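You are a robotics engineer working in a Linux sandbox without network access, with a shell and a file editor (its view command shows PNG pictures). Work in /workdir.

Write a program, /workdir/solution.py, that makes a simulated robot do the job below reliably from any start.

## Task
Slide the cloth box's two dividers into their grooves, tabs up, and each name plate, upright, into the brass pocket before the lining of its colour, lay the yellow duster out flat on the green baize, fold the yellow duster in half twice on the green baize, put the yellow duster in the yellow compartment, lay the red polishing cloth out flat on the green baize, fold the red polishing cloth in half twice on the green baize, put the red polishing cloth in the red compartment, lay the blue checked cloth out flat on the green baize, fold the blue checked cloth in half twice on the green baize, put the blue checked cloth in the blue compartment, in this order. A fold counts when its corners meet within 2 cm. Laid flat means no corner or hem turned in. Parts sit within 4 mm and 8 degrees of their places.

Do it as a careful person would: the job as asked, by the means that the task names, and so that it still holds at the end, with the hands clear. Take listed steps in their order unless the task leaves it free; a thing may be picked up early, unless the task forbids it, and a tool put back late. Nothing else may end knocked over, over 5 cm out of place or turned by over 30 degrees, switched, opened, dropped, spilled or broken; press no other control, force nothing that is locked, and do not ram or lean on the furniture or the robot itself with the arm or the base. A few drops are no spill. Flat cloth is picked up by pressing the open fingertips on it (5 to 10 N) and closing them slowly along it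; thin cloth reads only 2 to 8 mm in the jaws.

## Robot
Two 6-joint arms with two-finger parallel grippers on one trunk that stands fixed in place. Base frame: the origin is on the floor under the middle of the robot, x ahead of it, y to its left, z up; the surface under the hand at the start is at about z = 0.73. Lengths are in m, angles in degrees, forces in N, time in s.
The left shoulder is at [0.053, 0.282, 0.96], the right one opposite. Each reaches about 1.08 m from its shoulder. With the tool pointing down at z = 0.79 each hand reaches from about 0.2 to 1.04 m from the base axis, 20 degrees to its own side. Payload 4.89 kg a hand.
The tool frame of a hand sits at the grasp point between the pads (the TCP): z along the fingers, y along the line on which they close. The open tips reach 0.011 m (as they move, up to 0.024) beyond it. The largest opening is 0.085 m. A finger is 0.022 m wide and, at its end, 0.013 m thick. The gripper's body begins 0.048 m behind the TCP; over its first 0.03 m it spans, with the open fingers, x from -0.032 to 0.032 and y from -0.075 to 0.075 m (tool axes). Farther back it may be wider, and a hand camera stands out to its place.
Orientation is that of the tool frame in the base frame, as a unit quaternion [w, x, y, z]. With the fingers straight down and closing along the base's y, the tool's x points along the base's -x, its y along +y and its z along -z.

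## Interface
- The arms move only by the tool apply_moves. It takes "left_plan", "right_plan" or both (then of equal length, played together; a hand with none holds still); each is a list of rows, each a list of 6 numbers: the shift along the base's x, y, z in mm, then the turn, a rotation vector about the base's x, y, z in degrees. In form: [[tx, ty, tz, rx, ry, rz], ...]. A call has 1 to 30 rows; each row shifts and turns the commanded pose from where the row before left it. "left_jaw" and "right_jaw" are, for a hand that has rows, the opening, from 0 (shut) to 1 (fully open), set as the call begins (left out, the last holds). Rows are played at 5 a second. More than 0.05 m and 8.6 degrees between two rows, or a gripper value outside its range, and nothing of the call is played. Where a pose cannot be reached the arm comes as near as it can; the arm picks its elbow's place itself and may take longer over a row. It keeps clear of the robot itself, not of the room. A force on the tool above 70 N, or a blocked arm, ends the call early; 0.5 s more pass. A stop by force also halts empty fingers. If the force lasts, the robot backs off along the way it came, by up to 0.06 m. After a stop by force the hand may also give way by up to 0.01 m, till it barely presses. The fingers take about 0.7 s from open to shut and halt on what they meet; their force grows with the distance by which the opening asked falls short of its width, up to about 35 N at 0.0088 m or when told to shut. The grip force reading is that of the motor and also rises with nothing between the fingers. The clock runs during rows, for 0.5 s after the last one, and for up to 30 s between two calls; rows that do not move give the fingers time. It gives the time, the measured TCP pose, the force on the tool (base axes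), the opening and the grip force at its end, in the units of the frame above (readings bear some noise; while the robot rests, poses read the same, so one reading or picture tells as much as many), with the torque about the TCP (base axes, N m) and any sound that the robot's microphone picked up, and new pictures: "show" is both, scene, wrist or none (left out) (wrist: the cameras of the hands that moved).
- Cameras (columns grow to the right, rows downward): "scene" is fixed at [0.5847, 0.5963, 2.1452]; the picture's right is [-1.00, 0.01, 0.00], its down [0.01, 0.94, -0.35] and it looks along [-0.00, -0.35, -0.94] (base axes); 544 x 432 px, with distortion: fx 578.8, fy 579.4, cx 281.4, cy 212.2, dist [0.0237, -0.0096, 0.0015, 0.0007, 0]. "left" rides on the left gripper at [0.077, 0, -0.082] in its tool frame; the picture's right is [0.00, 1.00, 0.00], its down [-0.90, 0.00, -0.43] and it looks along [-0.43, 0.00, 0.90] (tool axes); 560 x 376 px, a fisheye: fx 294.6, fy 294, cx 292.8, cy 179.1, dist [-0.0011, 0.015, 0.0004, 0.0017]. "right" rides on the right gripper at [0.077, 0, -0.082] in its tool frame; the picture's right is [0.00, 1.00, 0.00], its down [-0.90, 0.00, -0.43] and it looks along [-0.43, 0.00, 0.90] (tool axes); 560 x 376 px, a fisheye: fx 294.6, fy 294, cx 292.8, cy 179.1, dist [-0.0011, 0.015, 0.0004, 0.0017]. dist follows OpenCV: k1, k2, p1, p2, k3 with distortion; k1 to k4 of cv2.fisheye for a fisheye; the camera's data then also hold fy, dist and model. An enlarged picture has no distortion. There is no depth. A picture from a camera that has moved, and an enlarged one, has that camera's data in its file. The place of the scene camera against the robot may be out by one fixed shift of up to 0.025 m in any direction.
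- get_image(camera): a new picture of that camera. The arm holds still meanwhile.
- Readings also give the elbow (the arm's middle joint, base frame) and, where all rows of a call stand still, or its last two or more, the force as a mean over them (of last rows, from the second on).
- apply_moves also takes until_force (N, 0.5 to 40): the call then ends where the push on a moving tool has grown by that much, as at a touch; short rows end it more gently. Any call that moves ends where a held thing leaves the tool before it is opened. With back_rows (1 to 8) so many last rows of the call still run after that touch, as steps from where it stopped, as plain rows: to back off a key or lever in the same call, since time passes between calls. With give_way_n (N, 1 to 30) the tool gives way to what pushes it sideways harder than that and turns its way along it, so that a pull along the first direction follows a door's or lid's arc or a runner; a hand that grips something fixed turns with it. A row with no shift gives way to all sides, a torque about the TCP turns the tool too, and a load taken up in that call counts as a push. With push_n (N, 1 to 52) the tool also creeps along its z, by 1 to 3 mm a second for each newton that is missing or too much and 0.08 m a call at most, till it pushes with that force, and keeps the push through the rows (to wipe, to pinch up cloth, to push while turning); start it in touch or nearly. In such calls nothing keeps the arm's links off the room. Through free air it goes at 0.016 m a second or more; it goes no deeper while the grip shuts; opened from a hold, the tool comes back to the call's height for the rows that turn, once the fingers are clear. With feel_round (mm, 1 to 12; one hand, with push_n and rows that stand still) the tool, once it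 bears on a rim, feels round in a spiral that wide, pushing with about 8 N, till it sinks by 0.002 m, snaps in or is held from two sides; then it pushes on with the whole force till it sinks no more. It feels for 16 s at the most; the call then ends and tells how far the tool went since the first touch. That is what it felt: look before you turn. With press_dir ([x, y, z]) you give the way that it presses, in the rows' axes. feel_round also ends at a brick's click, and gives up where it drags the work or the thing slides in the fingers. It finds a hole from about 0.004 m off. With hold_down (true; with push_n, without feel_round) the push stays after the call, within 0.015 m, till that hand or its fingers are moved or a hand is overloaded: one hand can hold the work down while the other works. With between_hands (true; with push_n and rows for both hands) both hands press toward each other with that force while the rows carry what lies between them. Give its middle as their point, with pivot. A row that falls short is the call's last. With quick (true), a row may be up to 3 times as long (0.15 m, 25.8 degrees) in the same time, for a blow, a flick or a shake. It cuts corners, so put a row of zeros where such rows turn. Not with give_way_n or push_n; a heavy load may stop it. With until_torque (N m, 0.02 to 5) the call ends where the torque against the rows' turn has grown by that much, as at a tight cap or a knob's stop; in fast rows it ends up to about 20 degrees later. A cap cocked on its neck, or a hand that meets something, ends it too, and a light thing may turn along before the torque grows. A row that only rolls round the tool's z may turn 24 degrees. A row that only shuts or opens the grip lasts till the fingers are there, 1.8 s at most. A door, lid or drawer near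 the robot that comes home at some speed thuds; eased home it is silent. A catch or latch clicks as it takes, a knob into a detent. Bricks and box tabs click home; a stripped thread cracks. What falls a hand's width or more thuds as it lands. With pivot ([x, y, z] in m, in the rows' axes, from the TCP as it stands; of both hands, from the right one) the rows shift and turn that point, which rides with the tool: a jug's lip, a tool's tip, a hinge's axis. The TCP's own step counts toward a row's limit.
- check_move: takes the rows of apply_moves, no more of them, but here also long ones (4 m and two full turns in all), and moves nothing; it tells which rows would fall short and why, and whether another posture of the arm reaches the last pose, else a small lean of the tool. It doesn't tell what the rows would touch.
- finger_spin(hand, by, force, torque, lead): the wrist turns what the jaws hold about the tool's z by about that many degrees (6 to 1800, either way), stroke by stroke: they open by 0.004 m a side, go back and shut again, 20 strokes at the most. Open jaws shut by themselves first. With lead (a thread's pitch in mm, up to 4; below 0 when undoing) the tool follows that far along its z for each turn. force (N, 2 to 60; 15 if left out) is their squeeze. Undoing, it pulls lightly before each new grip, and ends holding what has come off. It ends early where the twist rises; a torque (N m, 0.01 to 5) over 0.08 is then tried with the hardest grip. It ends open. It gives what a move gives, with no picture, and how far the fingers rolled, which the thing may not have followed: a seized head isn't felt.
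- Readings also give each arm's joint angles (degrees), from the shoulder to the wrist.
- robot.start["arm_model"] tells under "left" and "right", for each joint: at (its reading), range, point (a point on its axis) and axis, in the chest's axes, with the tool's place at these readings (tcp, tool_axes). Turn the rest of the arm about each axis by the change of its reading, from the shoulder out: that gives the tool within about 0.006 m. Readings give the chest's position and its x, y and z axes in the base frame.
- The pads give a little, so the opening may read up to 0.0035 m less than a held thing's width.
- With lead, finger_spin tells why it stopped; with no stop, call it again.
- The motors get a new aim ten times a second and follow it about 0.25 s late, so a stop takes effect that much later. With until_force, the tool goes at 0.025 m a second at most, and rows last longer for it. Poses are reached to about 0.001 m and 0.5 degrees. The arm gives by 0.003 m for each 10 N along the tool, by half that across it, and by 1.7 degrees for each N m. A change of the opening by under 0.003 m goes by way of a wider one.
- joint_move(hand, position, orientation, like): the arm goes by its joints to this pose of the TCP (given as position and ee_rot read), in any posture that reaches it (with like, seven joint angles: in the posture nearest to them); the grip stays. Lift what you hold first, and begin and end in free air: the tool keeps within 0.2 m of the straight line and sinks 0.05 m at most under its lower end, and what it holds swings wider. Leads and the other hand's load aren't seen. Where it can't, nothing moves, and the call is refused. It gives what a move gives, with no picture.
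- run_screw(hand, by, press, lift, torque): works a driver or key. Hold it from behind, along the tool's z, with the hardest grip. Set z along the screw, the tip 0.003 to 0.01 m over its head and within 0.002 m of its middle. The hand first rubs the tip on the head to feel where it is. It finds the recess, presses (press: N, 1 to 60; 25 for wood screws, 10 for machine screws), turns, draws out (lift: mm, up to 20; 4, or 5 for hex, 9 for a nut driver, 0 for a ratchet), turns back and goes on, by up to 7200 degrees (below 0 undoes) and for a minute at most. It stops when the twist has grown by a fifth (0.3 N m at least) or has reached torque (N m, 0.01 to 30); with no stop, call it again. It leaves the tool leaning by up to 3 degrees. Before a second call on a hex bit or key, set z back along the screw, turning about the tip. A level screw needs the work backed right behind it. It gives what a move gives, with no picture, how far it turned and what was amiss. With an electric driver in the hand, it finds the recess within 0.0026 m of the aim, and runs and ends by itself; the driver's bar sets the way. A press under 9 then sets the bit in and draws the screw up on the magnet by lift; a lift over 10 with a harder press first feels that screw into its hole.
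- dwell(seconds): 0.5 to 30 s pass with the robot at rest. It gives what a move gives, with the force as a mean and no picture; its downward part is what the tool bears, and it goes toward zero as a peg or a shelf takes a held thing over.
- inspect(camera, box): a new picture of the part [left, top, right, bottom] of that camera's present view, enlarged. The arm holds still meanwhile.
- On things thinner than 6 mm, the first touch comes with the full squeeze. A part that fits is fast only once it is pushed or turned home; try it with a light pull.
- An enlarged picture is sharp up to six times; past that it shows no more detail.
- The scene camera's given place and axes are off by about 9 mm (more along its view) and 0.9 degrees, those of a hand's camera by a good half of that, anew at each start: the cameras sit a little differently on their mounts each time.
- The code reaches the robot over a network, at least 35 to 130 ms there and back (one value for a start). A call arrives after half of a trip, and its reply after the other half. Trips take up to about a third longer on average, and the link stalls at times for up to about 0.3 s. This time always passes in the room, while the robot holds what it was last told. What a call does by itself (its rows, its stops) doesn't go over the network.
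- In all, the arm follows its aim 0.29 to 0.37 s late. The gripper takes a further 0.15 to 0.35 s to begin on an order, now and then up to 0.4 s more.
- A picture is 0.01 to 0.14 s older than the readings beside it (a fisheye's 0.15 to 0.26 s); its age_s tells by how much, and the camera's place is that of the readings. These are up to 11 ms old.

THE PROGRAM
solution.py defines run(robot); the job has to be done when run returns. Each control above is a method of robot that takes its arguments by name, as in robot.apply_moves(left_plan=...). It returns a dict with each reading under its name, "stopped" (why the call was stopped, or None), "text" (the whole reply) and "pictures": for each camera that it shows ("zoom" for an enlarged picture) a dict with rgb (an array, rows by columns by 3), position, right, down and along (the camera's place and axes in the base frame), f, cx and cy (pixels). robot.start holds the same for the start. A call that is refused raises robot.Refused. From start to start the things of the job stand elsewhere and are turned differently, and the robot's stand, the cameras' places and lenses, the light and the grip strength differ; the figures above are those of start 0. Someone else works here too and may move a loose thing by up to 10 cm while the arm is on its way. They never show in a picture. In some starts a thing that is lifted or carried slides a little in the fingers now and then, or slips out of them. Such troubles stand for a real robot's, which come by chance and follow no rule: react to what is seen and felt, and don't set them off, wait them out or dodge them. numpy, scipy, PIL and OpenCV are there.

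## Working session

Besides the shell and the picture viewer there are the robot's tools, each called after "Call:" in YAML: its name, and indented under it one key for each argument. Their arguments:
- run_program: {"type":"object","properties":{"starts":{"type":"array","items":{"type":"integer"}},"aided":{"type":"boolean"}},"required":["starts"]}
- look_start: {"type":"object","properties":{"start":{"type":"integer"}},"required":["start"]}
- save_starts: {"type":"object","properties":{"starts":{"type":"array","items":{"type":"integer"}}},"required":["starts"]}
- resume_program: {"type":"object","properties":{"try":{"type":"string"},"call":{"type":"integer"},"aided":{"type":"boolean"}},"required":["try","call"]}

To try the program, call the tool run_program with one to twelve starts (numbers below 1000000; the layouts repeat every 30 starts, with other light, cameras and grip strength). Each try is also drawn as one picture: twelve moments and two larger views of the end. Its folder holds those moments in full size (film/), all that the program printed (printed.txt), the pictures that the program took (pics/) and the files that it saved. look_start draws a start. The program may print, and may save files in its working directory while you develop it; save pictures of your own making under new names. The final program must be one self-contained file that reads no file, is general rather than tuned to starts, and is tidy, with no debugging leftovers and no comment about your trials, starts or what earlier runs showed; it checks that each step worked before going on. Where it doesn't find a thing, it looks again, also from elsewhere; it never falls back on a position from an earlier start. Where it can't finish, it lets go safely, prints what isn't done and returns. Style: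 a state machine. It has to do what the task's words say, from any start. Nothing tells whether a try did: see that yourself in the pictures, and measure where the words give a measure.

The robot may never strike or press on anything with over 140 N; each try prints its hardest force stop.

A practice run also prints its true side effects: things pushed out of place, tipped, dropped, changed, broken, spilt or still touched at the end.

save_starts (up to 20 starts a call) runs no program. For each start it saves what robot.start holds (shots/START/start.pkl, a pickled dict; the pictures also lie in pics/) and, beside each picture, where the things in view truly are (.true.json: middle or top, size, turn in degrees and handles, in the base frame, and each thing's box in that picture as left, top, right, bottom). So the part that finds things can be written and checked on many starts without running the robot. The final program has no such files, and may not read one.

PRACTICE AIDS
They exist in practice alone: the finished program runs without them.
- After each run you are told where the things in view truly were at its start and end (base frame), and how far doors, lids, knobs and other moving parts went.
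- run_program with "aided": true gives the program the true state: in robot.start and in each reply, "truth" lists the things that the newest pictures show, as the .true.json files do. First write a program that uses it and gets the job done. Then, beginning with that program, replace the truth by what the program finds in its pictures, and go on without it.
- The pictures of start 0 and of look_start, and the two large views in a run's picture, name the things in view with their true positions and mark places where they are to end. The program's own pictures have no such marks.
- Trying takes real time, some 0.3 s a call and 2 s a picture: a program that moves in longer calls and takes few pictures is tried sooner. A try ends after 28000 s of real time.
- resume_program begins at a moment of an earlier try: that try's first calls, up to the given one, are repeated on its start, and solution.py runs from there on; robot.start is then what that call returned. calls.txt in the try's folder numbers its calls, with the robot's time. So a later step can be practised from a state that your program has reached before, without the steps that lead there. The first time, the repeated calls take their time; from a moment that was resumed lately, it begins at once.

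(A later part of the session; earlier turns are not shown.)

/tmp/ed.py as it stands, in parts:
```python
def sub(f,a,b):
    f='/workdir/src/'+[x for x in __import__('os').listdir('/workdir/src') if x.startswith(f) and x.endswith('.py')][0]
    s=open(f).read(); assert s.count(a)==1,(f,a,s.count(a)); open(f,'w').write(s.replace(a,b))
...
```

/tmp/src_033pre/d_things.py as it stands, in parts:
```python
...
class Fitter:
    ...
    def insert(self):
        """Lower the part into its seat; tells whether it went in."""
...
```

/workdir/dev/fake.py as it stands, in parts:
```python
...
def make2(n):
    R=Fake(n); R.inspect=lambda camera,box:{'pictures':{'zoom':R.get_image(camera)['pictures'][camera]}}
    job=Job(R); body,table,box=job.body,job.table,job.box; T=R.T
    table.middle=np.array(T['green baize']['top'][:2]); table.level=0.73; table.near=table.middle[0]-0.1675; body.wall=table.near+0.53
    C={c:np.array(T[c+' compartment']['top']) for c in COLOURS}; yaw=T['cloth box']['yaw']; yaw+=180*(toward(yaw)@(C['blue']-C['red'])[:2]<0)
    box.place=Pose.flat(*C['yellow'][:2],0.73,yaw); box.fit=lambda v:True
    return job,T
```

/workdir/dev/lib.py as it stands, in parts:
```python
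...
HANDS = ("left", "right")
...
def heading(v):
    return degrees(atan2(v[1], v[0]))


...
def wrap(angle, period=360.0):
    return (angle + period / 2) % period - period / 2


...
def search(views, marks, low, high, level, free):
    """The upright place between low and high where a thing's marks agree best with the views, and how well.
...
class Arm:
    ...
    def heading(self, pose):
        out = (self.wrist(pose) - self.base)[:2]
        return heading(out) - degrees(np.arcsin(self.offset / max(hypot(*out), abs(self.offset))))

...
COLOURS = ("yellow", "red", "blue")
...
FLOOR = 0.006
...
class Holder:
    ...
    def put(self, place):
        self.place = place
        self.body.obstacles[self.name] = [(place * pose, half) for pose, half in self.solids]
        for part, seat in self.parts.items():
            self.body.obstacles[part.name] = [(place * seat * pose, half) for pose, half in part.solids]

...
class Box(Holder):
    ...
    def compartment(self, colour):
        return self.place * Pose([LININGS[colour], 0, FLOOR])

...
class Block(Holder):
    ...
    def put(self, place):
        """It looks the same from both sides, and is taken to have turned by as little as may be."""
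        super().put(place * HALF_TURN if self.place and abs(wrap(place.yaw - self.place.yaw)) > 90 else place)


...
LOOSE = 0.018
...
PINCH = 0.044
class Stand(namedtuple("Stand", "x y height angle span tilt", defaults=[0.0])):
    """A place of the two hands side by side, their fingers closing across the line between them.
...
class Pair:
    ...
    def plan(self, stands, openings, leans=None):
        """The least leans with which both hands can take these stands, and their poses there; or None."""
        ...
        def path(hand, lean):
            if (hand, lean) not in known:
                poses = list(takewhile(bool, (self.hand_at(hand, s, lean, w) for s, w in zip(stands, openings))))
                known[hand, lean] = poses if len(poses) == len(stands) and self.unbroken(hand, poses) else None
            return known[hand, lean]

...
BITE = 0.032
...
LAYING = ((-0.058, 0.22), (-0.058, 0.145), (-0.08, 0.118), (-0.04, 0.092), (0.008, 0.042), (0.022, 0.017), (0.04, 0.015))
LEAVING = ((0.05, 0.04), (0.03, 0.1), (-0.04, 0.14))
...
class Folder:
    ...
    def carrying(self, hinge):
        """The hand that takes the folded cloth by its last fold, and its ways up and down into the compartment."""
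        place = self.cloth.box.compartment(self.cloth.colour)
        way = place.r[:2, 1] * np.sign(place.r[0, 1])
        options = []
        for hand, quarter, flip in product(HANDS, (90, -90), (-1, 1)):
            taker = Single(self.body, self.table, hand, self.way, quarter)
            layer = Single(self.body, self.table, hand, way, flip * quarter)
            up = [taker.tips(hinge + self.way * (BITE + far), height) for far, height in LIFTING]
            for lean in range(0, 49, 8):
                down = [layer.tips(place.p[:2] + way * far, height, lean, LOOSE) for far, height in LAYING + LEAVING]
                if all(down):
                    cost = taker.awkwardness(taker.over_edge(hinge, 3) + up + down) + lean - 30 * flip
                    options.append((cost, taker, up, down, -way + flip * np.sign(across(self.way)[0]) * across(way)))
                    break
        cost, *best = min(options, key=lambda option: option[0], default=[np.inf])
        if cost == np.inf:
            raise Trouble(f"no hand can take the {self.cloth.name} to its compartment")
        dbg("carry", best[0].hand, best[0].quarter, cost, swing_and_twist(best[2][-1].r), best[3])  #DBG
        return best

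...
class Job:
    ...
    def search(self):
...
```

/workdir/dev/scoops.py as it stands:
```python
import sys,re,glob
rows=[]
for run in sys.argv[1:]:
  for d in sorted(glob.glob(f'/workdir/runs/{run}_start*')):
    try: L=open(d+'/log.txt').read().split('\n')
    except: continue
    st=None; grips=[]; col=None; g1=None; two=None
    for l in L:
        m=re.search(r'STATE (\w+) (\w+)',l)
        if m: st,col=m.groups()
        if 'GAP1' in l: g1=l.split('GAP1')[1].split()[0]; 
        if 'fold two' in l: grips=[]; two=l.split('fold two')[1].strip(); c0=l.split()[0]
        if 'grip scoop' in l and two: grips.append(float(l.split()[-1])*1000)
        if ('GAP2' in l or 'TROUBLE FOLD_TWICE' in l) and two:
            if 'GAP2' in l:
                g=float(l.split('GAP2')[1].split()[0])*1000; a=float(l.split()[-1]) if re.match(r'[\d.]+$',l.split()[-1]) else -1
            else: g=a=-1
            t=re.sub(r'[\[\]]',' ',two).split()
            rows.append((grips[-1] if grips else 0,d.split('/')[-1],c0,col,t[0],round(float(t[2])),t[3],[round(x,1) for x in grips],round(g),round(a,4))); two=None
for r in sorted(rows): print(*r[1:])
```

View /workdir/v/a.png

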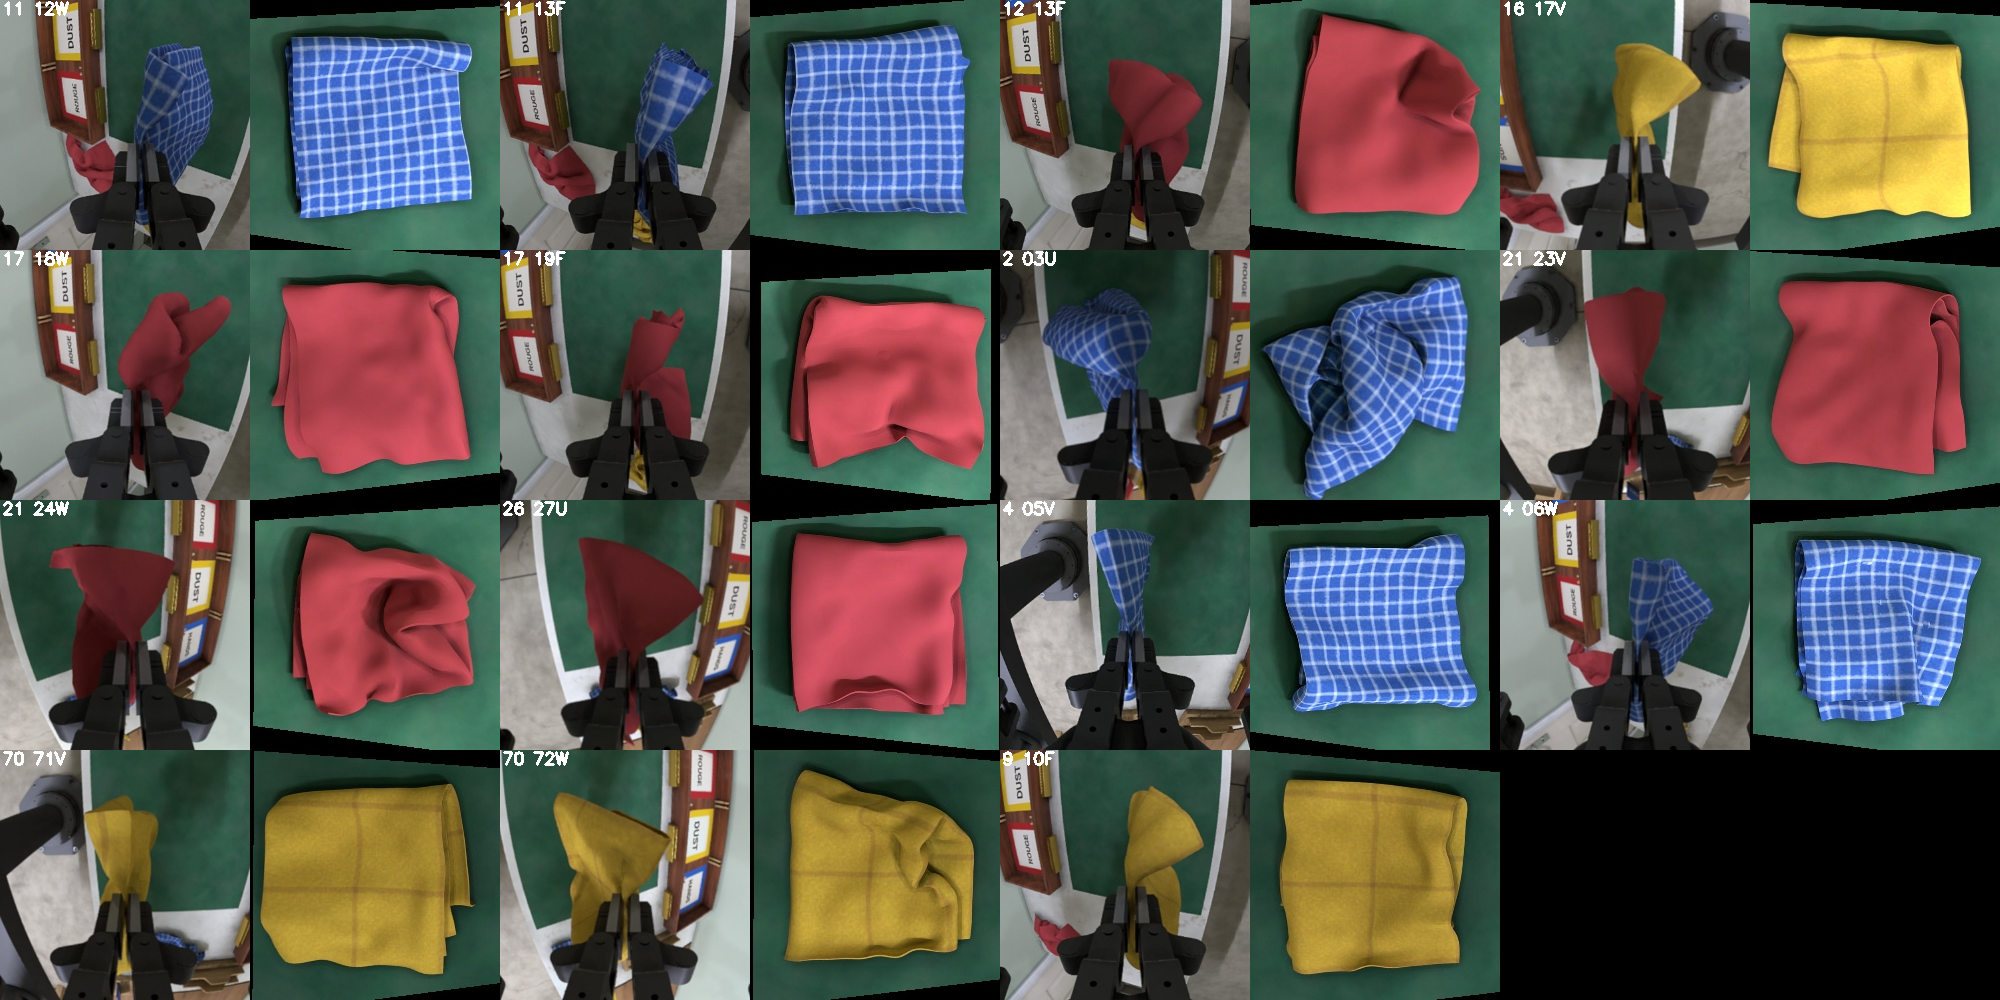

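```bash
cd /workdir; cat > dev/stowgrips.py <<'EOF'
import sys,re,glob
for run in sys.argv[1:]:
  out=[]
  for d in sorted(glob.glob(f'/workdir/runs/{run}_start*')):
    st=None; g=[]
    for l in open(d+'/log.txt'):
        m=re.search(r'STATE (\w+)',l)
        if m:
            if m.group(1)=='STOW': g=[]
            st=m.group(1)
        if st=='STOW' and 'grip scoop' in l: g.append(round(float(l.split()[-1])*1000,1))
        if 'STOWED' in l and 'STATE' not in l and g: out.append(f"{d.split('start')[1]}:{l.split()[0][2:]} {g}"); g=[]
  print(run,' | '.join(out))
EOF
python3 dev/stowgrips.py 029 030; python3 dev/scoops.py 028 029 030 | awk '{$3="";$4="";$5="";$6=""; print}' | grep "," | head -30;  python3 dev/scoops.py 028 029 030 | wc -l
```

```text
029 11:180 [7.9, 3.7] | 11:431 [8.8, 5.3] | 16:211 [3.7] | 17:123 [3.1] | 2:137 [3.8] | 2:338 [8.1, 3.3] | 26:151 [3.1] | 26:325 [2.2] | 27:156 [7.3, 4.0] | 28:289 [3.2] | 4:161 [10.7, 3.8] | 4:347 [4.0]
030 61:334 [3.6] | 61:587 [6.4] | 65:336 [8.7, 3.9] | 65:843 [9.0, 6.0] | 66:395 [8.2, 5.9] | 66:536 [3.5] | 66:713 [4.4] | 68:400 [8.5, 4.4] | 68:591 [6.1] | 68:840 [3.5] | 68:1019 [4.6] | 70:378 [3.5] | 70:538 [6.8, 3.2] | 70:702 [4.7] | 70:1139 [2.7] | 73:930 [3.5] | 74:429 [3.4] | 75:555 [8.0, 9.3, 3.4] | 78:303 [4.1] | 78:478 [4.2] | 78:623 [10.4, 3.3] | 78:1005 [8.7, 8.4, 4.0] | 80:344 [3.6] | 80:526 [4.5] | 80:1094 [3.3] | 82:566 [10.4, 4.5] | 82:699 [7.2, 6.2] | 83:346 [3.8] | 83:675 [4.2] | 83:1169 [3.2]
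029_start11 [c107     [7.5, 2.7] 23 0.019
029_start2 [c255     [8.2, 10.1, 3.6] 13 0.0178
029_start27 [c306     [7.1, 3.8] 22 0.0163
030_start70 [c317     [7.0, 3.8] 14 0.0183
030_start83 [c782     [8.1, 8.4, 3.9] 9 0.0171
030_start74 [c366     [7.6, 4.3] 12 0.0173
030_start75 [c916     [8.6, 9.0, 4.5] 21 0.0175
030_start61 [c515     [8.3, 7.0, 5.8] 10 0.0184
030_start82 [c627     [9.8, 6.5] 25 0.0178
030_start83 [c472     [9.2, 9.8, 8.3] -1 -1
030_start75 [c357     [8.3, 10.5, 8.4] -1 -1
030_start73 [c438     [8.6, 7.9, 8.7] -1 -1
030_start82 [c328     [8.8, 9.9, 8.8] -1 -1
029_start16 [c299     [10.5, 10.4, 11.3] -1 -1
63
```

```bash
cd /workdir/dev; python3 t_box3.py 41 60 330 029 030 2>&1 | tail -3
```

```text
58
```

View /workdir/v/a.png

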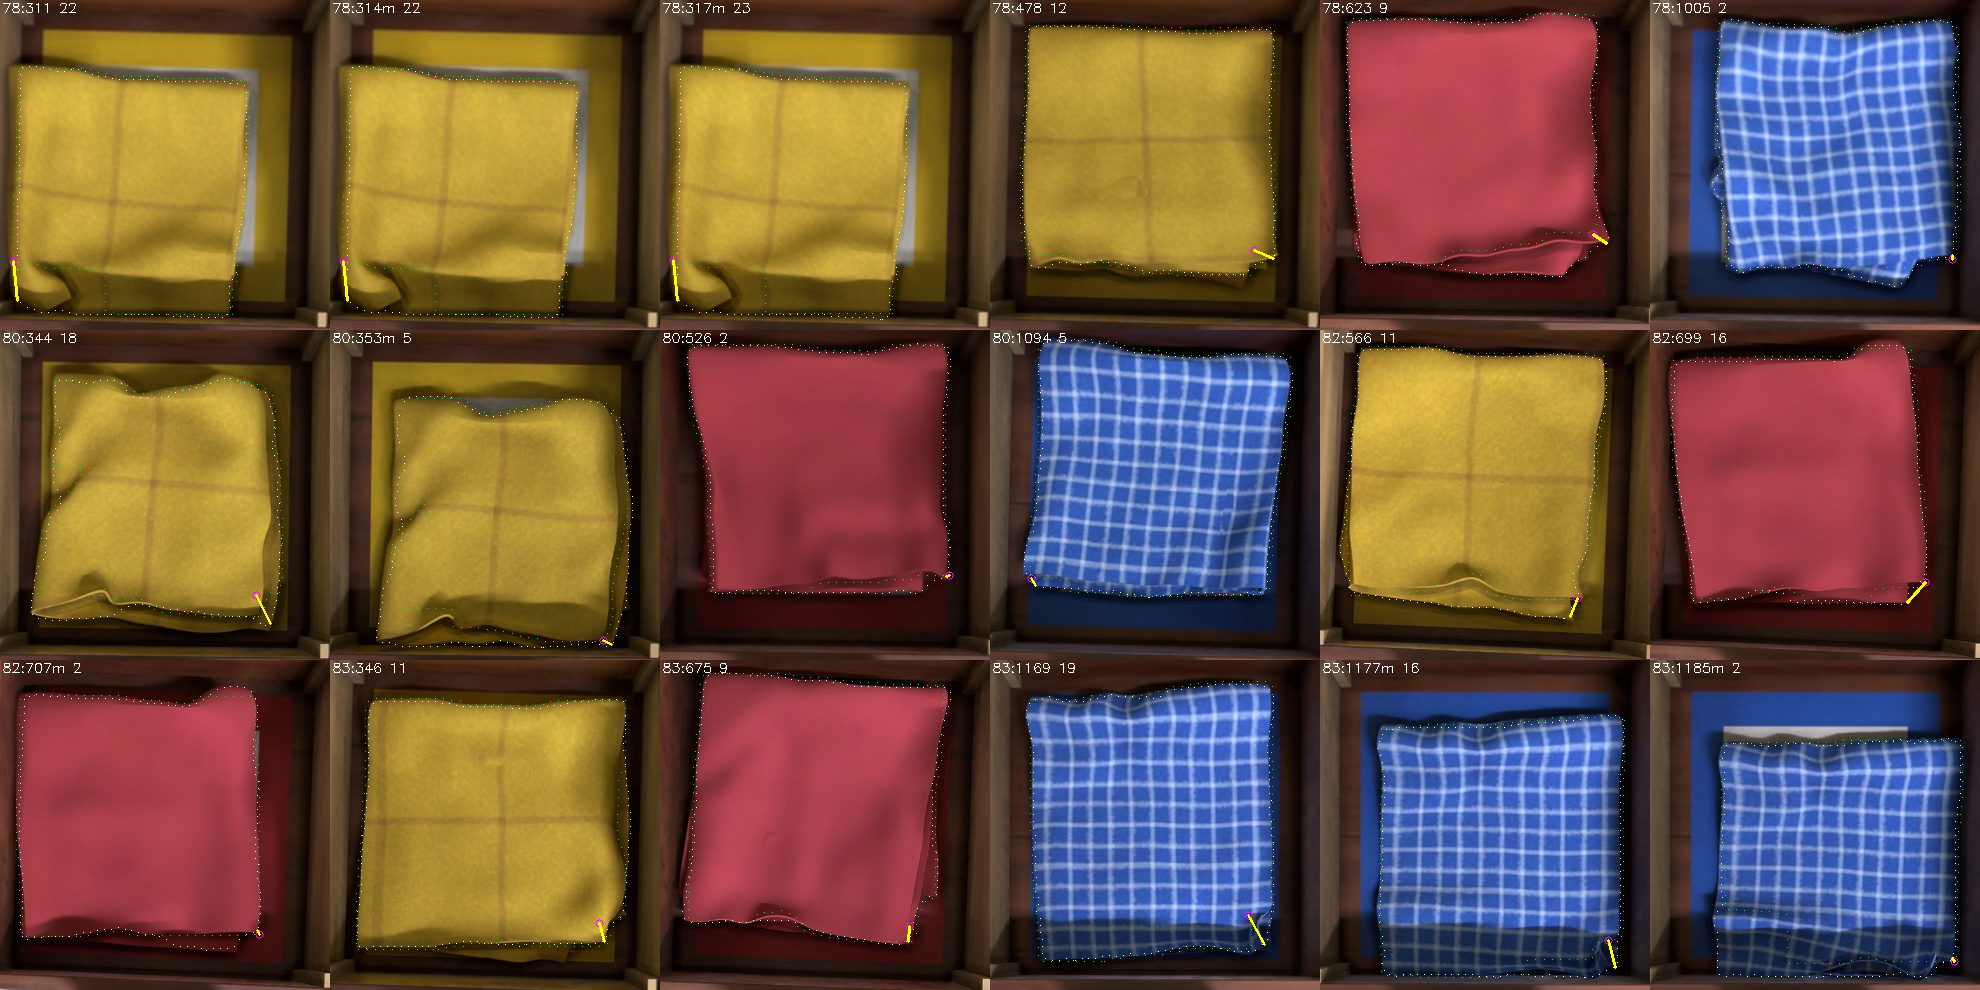

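```bash
cd /workdir; python3 - <<'EOF'
import sys; sys.path.insert(0,'dev')
from ed import *
sub('h_',"+ lean - 30 * flip","+ lean + 10 * flip")
EOF
python3 build.py; cat dev/fake.py; sed -n 140,200p src/d_things.py
```

```text
"""a kinematic stand-in for dry runs: perfect arms, flat painted world"""
import sys; sys.path.insert(0,'/workdir/dev')
import lib as L; from lib import *; from dbg import _S; _S['off']=True
import pickle; from lay import truth
RGB={'yellow':(200,160,40),'red':(170,50,55),'blue':(50,90,170),'green':(45,95,65)}
class Fake:
    class Refused(Exception): pass
    def __init__(s,n):
        s.start=pickle.load(open(f'/workdir/shots/{n}/start.pkl','rb')); s.r=dict(s.start); s.T=truth(n); s.polys=[]; s.t=0; s.calls=0
        s.P={h:Pose(s.r[h+'_position'],pointing()) for h in HANDS}; s.w={h:0.085 for h in HANDS}
        s.cam={h:s.P[h].inverse()*View(h,s.start['pictures'][h]).given for h in HANDS}; s.trace=[]
    def apply_moves(s,**k):
        stopped=None
        for h in HANDS:
            rows=k.get(h+'_plan',[]); assert len(rows)<=30
            if k.get('until_force',99)<10 and rows: rows=rows[:2]; stopped='touch'
            for r in rows:
                lim=3 if k.get('quick') else 1; assert np.linalg.norm(r[:3])<=50*lim+1e-6 and np.linalg.norm(r[3:])<=8.6*lim+1e-6,r
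                s.P[h]=Pose(s.P[h].p+np.array(r[:3])/1000,turn(r[3:])@s.P[h].r)
            if h+'_jaw' in k: assert rows; s.w[h]=max(k[h+'_jaw']*0.085,0.003)
            x,y,z,w=Rotation.from_matrix(s.P[h].r).as_quat()
            s.r.update({h+'_position':s.P[h].p.tolist(),h+'_ee_rot':[w,x,y,z],h+'_opening':s.w[h],h+'_contact_force':[0,0,7 if 'push_n' in k else 0]})
        s.t+=0.7+0.2*max(len(k.get(h+'_plan',[])) for h in HANDS); s.calls+=1; s.r.update(stopped=stopped,t=s.t,text=''); s.trace.append(dict(s.P)); return dict(s.r)
    def check_move(s,**k): return {'text':'every row is in reach'}
    def get_image(s,camera):
        p=dict(s.start['pictures'][camera]); c=s.P[camera]*s.cam[camera]
        p.update(position=c.p,right=c.r[:,0],down=c.r[:,1],along=c.r[:,2]); v=View(camera,p); im=np.full((376,560,3),190,np.uint8)
        b=np.array(s.T['green baize']['top'][:2])
        for col,poly in [('green',rectangle(*BAIZE_HALF,0,b))]+s.polys:
            pts=np.vstack([np.linspace(at(a,0.732),at(b,0.732),30) for a,b in sides(poly)]); cv2.fillPoly(im,[np.round(v.project(pts)*16).astype(np.int32)],RGB[col],cv2.LINE_AA,4)
        p['rgb']=im; return {'pictures':{camera:p}}
def make(n):
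    R=Fake(n); body=Body(R); table=Table(body); T=R.T; table.middle=np.array(T['green baize']['top'][:2]); table.level=0.73; table.near=table.middle[0]-0.1675; body.wall=table.near+0.53
    c=np.array(T['yellow compartment']['top']); box=Pose.flat(c[0],c[1],table.level,T['cloth box']['yaw'])
    B=lambda P,x,y,hx,hy,h:(P*Pose([x,y,0]),np.array([hx,hy,h]))
    body.obstacles['box']=[B(box,0,0,0.269,0.0955,0.05)]+[B(box,x,-0.1,0.0435,0.0095,0.026) for x in (-0.176,0,0.176)]+[B(box,x,-0.0965,0.035,0.008,0.07) for x in (-0.176,0,0.176)]
    return body,table,T
def make2(n):
    R=Fake(n); R.inspect=lambda camera,box:{'pictures':{'zoom':R.get_image(camera)['pictures'][camera]}}
    job=Job(R); body,table,box=job.body,job.table,job.box; T=R.T
    table.middle=np.array(T['green baize']['top'][:2]); table.level=0.73; table.near=table.middle[0]-0.1675; body.wall=table.near+0.53
    C={c:np.array(T[c+' compartment']['top']) for c in COLOURS}; yaw=T['cloth box']['yaw']; yaw+=180*(toward(yaw)@(C['blue']-C['red'])[:2]<0)
    box.place=Pose.flat(*C['yellow'][:2],0.73,yaw); box.fit=lambda v:True
    return job,T
    viewing = (0.28, 0.14)

    def __init__(self, body, table, name, half, slots):
        super().__init__(body, table)
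        self.name, self.slots = name, slots
        self.marks = [(any_of("oak"), ring(*np.array(half) - 0.006, 0.02)),
                      (none_of("oak"), ring(*np.array(half) + 0.01, 0.015))]
        self.edges = silhouette(*half, 0, 0.02, bounding("oak"))
        self.solids = [solid(0, 0, *half, 0.02)]

    def put(self, place):
        """It looks the same from both sides, and is taken to have turned by as little as may be."""
        super().put(place * HALF_TURN if self.place and abs(wrap(place.yaw - self.place.yaw)) > 90 else place)


class PlateBlock(Block):
    def __init__(self, body, table):
        super().__init__(body, table, "plate block", (0.045, 0.07), [Pose([0, y, 0.004]) for y in (-0.048, 0, 0.048)])
        self.marks += [(any_of("oak", *COLOURS), np.vstack([slot(ring(0.03, 0, 0.04)) for slot in self.slots]))]

    def stock(self, views, parts):
        """Work out in which slots these plates stand."""
        shares = {part: [part.shown(views, self.place * slot) for slot in self.slots] for part in parts}
        dbg("stock", {p.name: np.round(v, 2) for p, v in shares.items()})  #DBG
        for part in parts:
            self.give(part)
        self.parts = {part: self.slots[np.argmax(found)] for part, found in shares.items() if max(found) > 0.5}
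        self.put(self.place)


class SlottedBlock(Block):
    def __init__(self, body, table):
        super().__init__(body, table, "slotted block", (0.1, 0.04), [Pose([0, y, 0.005]) for y in (-0.022, 0.022)])

    def stock(self, views, parts):
        self.parts = dict(zip(parts, self.slots[-len(parts):]))
        self.put(self.place)


class Part:
    """A flat part; its origin is the middle of its foot, x runs along it and y through it."""

    def __init__(self, name, colour, length, thickness, heights, entry, drop, play, spans, word=None):
        """heights are those of its ends and of its middle.

        entry is the depth of its seat, drop how much of that it may slide down by itself, and
        play how much longer the seat is. spans are the places where fingers can take it by two
        opposite edges, as (x, z, the axis across, width), and word is what is written on it.
        """
        self.name, self.colour, self.entry, self.drop, self.play = name, colour, entry, drop, play
        self.length, self.thickness, self.spans, self.word = length, thickness, spans, word
        self.shoulder, self.height = heights
        self.middle = np.array([0, 0, self.height / 2])
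        self.edges = silhouette(length / 2, thickness / 2 - 0.0006, 0, heights[0], between(colour, "green"))
        self.solids = [solid(0, 0, length / 2, thickness / 2, heights[0]), solid(0, 0, 0.035, thickness / 2, heights[1])]
        self.corners = np.vstack([rectangle(length / 2, thickness / 2, z) for z in (0, self.height)])
        self.top = np.array([(x, 0, self.height - z) for x in np.linspace(-0.024, 0.024, 13) for z in (0.003, 0.006, 0.009)])
        inner, outer = (ring(length / 2 + more, heights[0] / 2 + more, 0, (0, heights[0] / 2), 0.008)[:, [0, 2, 1]]
                        for more in (-0.004, 0.004))
        self.marks = [(any_of(colour), inner), (none_of(colour), outer[outer[:, 2] < heights[0]])]
        self.face = np.vstack([np.array(list(product(np.linspace(-1, 1, 9) * (length / 2 - 0.002), [0],
```

```bash
cd /workdir/dev; cat > t_two.py <<'EOF'
from fake import *
from multiprocessing import Pool
import time
SPAN=float(sys.argv[1])
def one(n):
    job,T=make2(n); m=job.table.middle; out=[]; box=job.box; body=job.body
    box.parts=dict(zip(job.to_do[:5],box.grooves+[box.pockets[c] for c in COLOURS])); box.put(box.place)
    pair=job.cloths[0].pair
    for sgn in (1,-1):
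        way=np.array([0,sgn*1.]); c=m+[0.068,0]+way*(BITE-PINCH/2)
        st=Stand(*c,0,90+wrap(heading(-way)),SPAN,0); st=st._replace(angle=0 if sgn>0 else 180)
        p=pair.plan([st,st],[PINCH,0]); out.append(str(p and p[0]))
    for c in job.cloths:
        place=box.compartment(c.colour); way=place.r[:2,1]*np.sign(place.r[0,1]); best=None; t=time.time()
        for tilt in (16,24,32):
            down=[Stand(*place.p[:2]+way*far,FLOOR+h,heading(way)+90,SPAN,tilt) for far,h in LAYING+LEAVING]
            p=pair.plan(down[::-1],[LOOSE]*len(down))
            if p:
                tl=[round(np.degrees(np.arcsin(p[1][h][3].r[0,2]))) for h in HANDS]
                best=(p[0],tilt,tl); break
        out.append(f'{c.colour[0]}{np.round(place.p[:2],2)} {best} {time.time()-t:.1f}s')
    return f'{n} '+' | '.join(out)
with Pool(2) as p:
    for l in p.map(one,[int(a) for a in sys.argv[2:]] or range(30)): print(l)
EOF
time python3 t_two.py 0.09
```

```text
0 (10, 20) | (20, 10) | y[ 0.89 -0.06] None 0.5s | r[0.9  0.11] ((20, 10), 16, [15, 28]) 0.1s | b[ 0.89 -0.24] None 0.1s
1 (10, 20) | (20, 10) | y[ 0.89 -0.19] None 0.1s | r[ 0.89 -0.02] ((20, 10), 16, [15, 16]) 0.2s | b[ 0.9  -0.37] None 0.1s
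2 (0, 30) | (20, 10) | y[ 0.84 -0.14] None 0.6s | r[0.83 0.04] ((20, 10), 16, [16, 15]) 0.1s | b[ 0.84 -0.31] None 0.1s
3 None | (30, 0) | y[0.74 0.28] None 0.6s | r[0.74 0.45] None 0.4s | b[0.74 0.1 ] ((10, 20), 16, [16, 15]) 0.1s
4 (10, 20) | (20, 10) | y[0.79 0.03] None 0.7s | r[0.8 0.2] ((20, 10), 16, [15, 16]) 0.1s | b[ 0.79 -0.15] ((10, 20), 16, [16, 15]) 0.1s
5 (10, 20) | (20, 10) | y[ 0.79 -0.01] None 0.7s | r[0.79 0.17] ((20, 10), 16, [15, 16]) 0.2s | b[ 0.79 -0.18] ((10, 20), 16, [16, 15]) 0.2s
6 (10, 20) | (20, 10) | y[ 0.79 -0.16] None 0.8s | r[0.79 0.01] ((20, 10), 16, [15, 16]) 0.3s | b[ 0.79 -0.34] None 0.1s
7 (-10, 40) | (40, -10) | y[ 0.9  -0.06] None 0.8s | r[ 0.9  -0.23] None 0.1s | b[0.9  0.12] ((20, 10), 16, [15, 27]) 0.1s
8 (10, 20) | (20, 10) | y[0.79 0.  ] None 0.7s | r[0.79 0.18] ((20, 10), 16, [15, 16]) 0.2s | b[ 0.79 -0.18] ((10, 20), 16, [16, 15]) 0.2s
9 (10, 20) | (10, 20) | y[ 0.85 -0.06] None 0.8s | r[0.85 0.12] ((20, 10), 16, [26, 16]) 0.1s | b[ 0.85 -0.23] ((10, 20), 32, [31, 19]) 0.4s
10 (10, 20) | (20, 10) | y[0.8  0.03] None 0.8s | r[0.79 0.21] ((20, 10), 16, [15, 16]) 0.2s | b[ 0.8  -0.15] ((10, 20), 16, [16, 15]) 0.2s
11 (0, 30) | (30, 0) | y[ 0.73 -0.14] None 0.5s | r[0.73 0.03] ((20, 10), 16, [15, 16]) 0.1s | b[ 0.74 -0.32] ((10, 20), 16, [28, 15]) 0.1s
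12 (0, 30) | (30, 0) | y[ 0.78 -0.14] None 0.8s | r[0.79 0.04] ((20, 10), 16, [15, 16]) 0.2s | b[ 0.78 -0.31] ((10, 20), 16, [27, 15]) 0.2s
13 (0, 30) | (30, 0) | y[ 0.89 -0.1 ] None 0.4s | r[0.88 0.08] ((20, 10), 16, [15, 16]) 0.1s | b[ 0.89 -0.27] None 0.1s
14 (0, 30) | None | y[ 0.83 -0.25] None 0.5s | r[ 0.84 -0.07] ((20, 10), 16, [15, 16]) 0.2s | b[ 0.83 -0.42] None 0.1s
15 (10, 20) | (20, 10) | y[ 0.79 -0.1 ] None 0.6s | r[0.79 0.08] ((20, 10), 16, [15, 16]) 0.2s | b[ 0.79 -0.28] ((10, 20), 16, [28, 15]) 0.2s
16 (-10, 40) | (40, -10) | y[ 0.84 -0.04] ((10, 20), 16, [16, -8]) 0.1s | r[ 0.84 -0.21] ((10, 20), 16, [28, 15]) 0.1s | b[0.84 0.14] ((20, 10), 16, [15, 16]) 0.2s
17 (10, 20) | (20, 10) | y[ 0.9 -0.2] None 0.1s | r[ 0.9  -0.02] ((20, 10), 16, [15, 16]) 0.2s | b[ 0.9  -0.37] None 0.1s
18 (10, 20) | (10, 20) | y[ 0.89 -0.09] None 0.8s | r[0.9  0.08] ((20, 10), 16, [15, 16]) 0.2s | b[ 0.89 -0.27] None 0.1s
19 (10, 20) | (30, 0) | y[ 0.94 -0.14] None 0.2s | r[0.93 0.04] ((20, 10), 16, [15, 27]) 0.2s | b[ 0.94 -0.31] None 0.1s
20 (10, 20) | (20, 10) | y[ 0.89 -0.1 ] None 0.5s | r[0.9  0.08] ((20, 10), 16, [14, 16]) 0.1s | b[ 0.88 -0.28] None 0.1s
21 (10, 20) | (20, 10) | y[ 0.89 -0.03] None 0.7s | r[0.89 0.15] ((20, 10), 16, [14, 28]) 0.1s | b[ 0.88 -0.2 ] None 0.1s
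22 (10, 20) | (20, 10) | y[ 0.79 -0.13] None 0.6s | r[0.79 0.04] ((20, 10), 16, [14, 16]) 0.1s | b[ 0.78 -0.31] ((10, 20), 16, [27, 16]) 0.1s
23 (0, 30) | (30, 0) | y[ 0.78 -0.13] None 0.7s | r[0.79 0.04] ((20, 10), 16, [14, 16]) 0.2s | b[ 0.77 -0.31] ((10, 20), 16, [27, 16]) 0.1s
24 (10, 20) | (20, 10) | y[ 0.84 -0.1 ] None 0.7s | r[0.84 0.08] ((20, 10), 16, [15, 16]) 0.1s | b[ 0.84 -0.28] None 0.2s
25 (0, 30) | (30, 0) | y[ 0.78 -0.01] None 0.8s | r[0.79 0.17] ((20, 10), 16, [13, 17]) 0.1s | b[ 0.76 -0.18] ((10, 20), 16, [15, 17]) 0.1s
26 (0, 30) | None | y[ 0.84 -0.33] None 0.1s | r[ 0.84 -0.16] ((20, 10), 16, [14, 16]) 0.1s | b[ 0.83 -0.51] None 0.0s
27 (10, 20) | (20, 10) | y[ 0.89 -0.07] None 0.9s | r[0.88 0.1 ] ((20, 10), 16, [16, 15]) 0.1s | b[ 0.9  -0.25] None 0.1s
28 (-10, 40) | (30, 0) | y[ 0.77 -0.08] ((20, 10), 32, [-2, 30]) 0.7s | r[0.75 0.09] ((20, 10), 16, [17, 15]) 0.1s | b[ 0.79 -0.26] ((10, 20), 16, [17, 13]) 0.1s
29 (10, 20) | (20, 10) | y[ 0.8  -0.08] None 0.8s | r[0.8  0.09] ((20, 10), 16, [15, 16]) 0.2s | b[ 0.8  -0.26] ((10, 20), 16, [28, 15]) 0.1s
real	0m17.265s
user	0m30.630s
sys	0m0.646s
```

```bash
cd /workdir; for d in runs/031_start* runs/032_start*; do awk -v d=${d##*/} '/STATE STOW/{on=1; printf "\n%s ", d} /STATE (SPREAD|FETCH|NEXT|FOLD)/{on=0} /GAP2/{g=$0} on&&/STATE STOW/{sub(/.*GAP2/,"",g); printf "[G2%s] ", substr(g,1,70)} on&&/grip scoop/{printf "g%.1f ", $NF*1000} on&&/PEEK/{printf "P%s=%s ", $5,$9} on&&/MISSED/{printf "MISSED "} on&&/CARRIED/{printf "%s:A%.4f | ", substr($1,3), $NF} on&&/GAP3/{printf "GAP3=%s ", $5}' $d/log.txt; done; echo; grep -n "def left_behind" -A22 /tmp/src_032pre/f_pair.py; ls /tmp/src_0*
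```

```text
031_start17 [G2 0.0044 [-0.0009 -0.001   0.001   0.0015  0.002   0.    ] 0.0035865052] g4.5 387:A0.0168 | g3.6 406:A0.0172 | g3.7 425:A0.0179 | g3.1 443:A0.0170 | g3.4 
031_start70 [G2 0.0099 [ 0.0023 -0.0026  0.003   0.001  -0.0067  0.0003] 0.0013145693] g4.4 150:A0.0167 | g4.0 169:A0.0170 | g3.4 188:A0.0175 | g3.8 206:A0.0174 | g4.2 GAP3=0.0018 
031_start70 [G2 0.0084 [-0.0065 -0.0048 -0.0067 -0.005  -0.0017 -0.0016] 0.0080538075] g3.0 396:A0.0196 | g2.8 415:A0.0206 | 
031_start9 [G2 0.0067 [ 0.0032  0.0025  0.001   0.004  -0.0032  0.0004] 0.0031212817] g4.2 228:A0.0146 | g2.8 247:A0.0183 | g2.4 266:A0.0202 | 
032_start12 [G2 0.0104 [ 0.0034  0.0028  0.     -0.006  -0.0035  0.0008] 0.0013757377] g7.2 PA=0.12 MISSED 269:A0.0172 | g7.8 PB=0.17 MISSED 292:A0.0168 | g5.8 PA=0.261 MISSED 314:A0.0168 | g5.4 PB=0.085 335:A0.0122 | 
032_start3 [G2 0.0108 [ 0.0031  0.0018  0.0008  0.0034 -0.0054  0.0002] 0.0017951485] g4.6 PB=0.0 GAP3=0.0322 
032_start4 [G2 0.014 [ 0.0089 -0.0013  0.0049 -0.0008  0.0022  0.0012] 0.00248018594] g8.4 PB=0.015 GAP3=0.0116 
032_start65 [G2 0.0094 [ 0.0086  0.0038  0.0034 -0.0039  0.0042 -0.0007] 0.0045703896] g4.4 PB=0.041 420:A0.0154 | g2.2 PA=0.0 441:A0.0146 | g4.2 PA=0.102 
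032_start65 [G2 0.0133 [-0.0005 -0.0042 -0.0056 -0.012   0.      0.    ] 0.0087176831] g3.8 PA=0.048 GAP3=0.0315 
032_start74 [G2 0.0085 [ 0.0004  0.002   0.0019 -0.0004 -0.0014 -0.0011] 0.0 [0.1354 ] g5.5 PA=0.0 220:A0.0176 | 
/tmp/src_021:
a_geometry.py
b_robot.py
c_table.py
e_outline.py
f_pair.py
g_cloth.py

/tmp/src_022:
a_geometry.py
b_robot.py
c_table.py
e_outline.py
f_pair.py
g_cloth.py

/tmp/src_023:
a_geometry.py
b_robot.py
c_table.py
d_things.py
e_outline.py
f_pair.py
g_cloth.py

/tmp/src_024:
a_geometry.py
b_robot.py
c_table.py
d_things.py
e_outline.py
f_pair.py
g_cloth.py

/tmp/src_025:
a_geometry.py
b_robot.py
c_table.py
d_things.py
e_outline.py
f_pair.py
g_cloth.py

/tmp/src_026:
a_geometry.py
b_robot.py
c_table.py
d_things.py
e_outline.py
f_pair.py
g_cloth.py

/tmp/src_027:
a_geometry.py
b_robot.py
c_table.py
d_things.py
e_outline.py
f_pair.py
g_cloth.py
h_fold.py
z_job.py

/tmp/src_028:
a_geometry.py
b_robot.py
c_table.py
d_things.py
dd_stray.py
e_outline.py
f_pair.py
g_cloth.py
h_fold.py
z_job.py

/tmp/src_030:
a_geometry.py
b_robot.py
c_table.py
d_things.py
dd_stray.py
e_outline.py
f_pair.py
g_cloth.py
h_fold.py
z_job.py

/tmp/src_031pre:
a_geometry.py
b_robot.py
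c_table.py
d_things.py
dd_stray.py
e_outline.py
f_pair.py
g_cloth.py
h_fold.py
z_job.py

/tmp/src_032pre:
a_geometry.py
b_robot.py
c_table.py
d_things.py
dd_stray.py
e_outline.py
f_pair.py
g_cloth.py
h_fold.py
z_job.py

/tmp/src_033pre:
a_geometry.py
b_robot.py
c_table.py
d_things.py
dd_stray.py
e_outline.py
f_pair.py
g_cloth.py
h_fold.py
z_job.py
```

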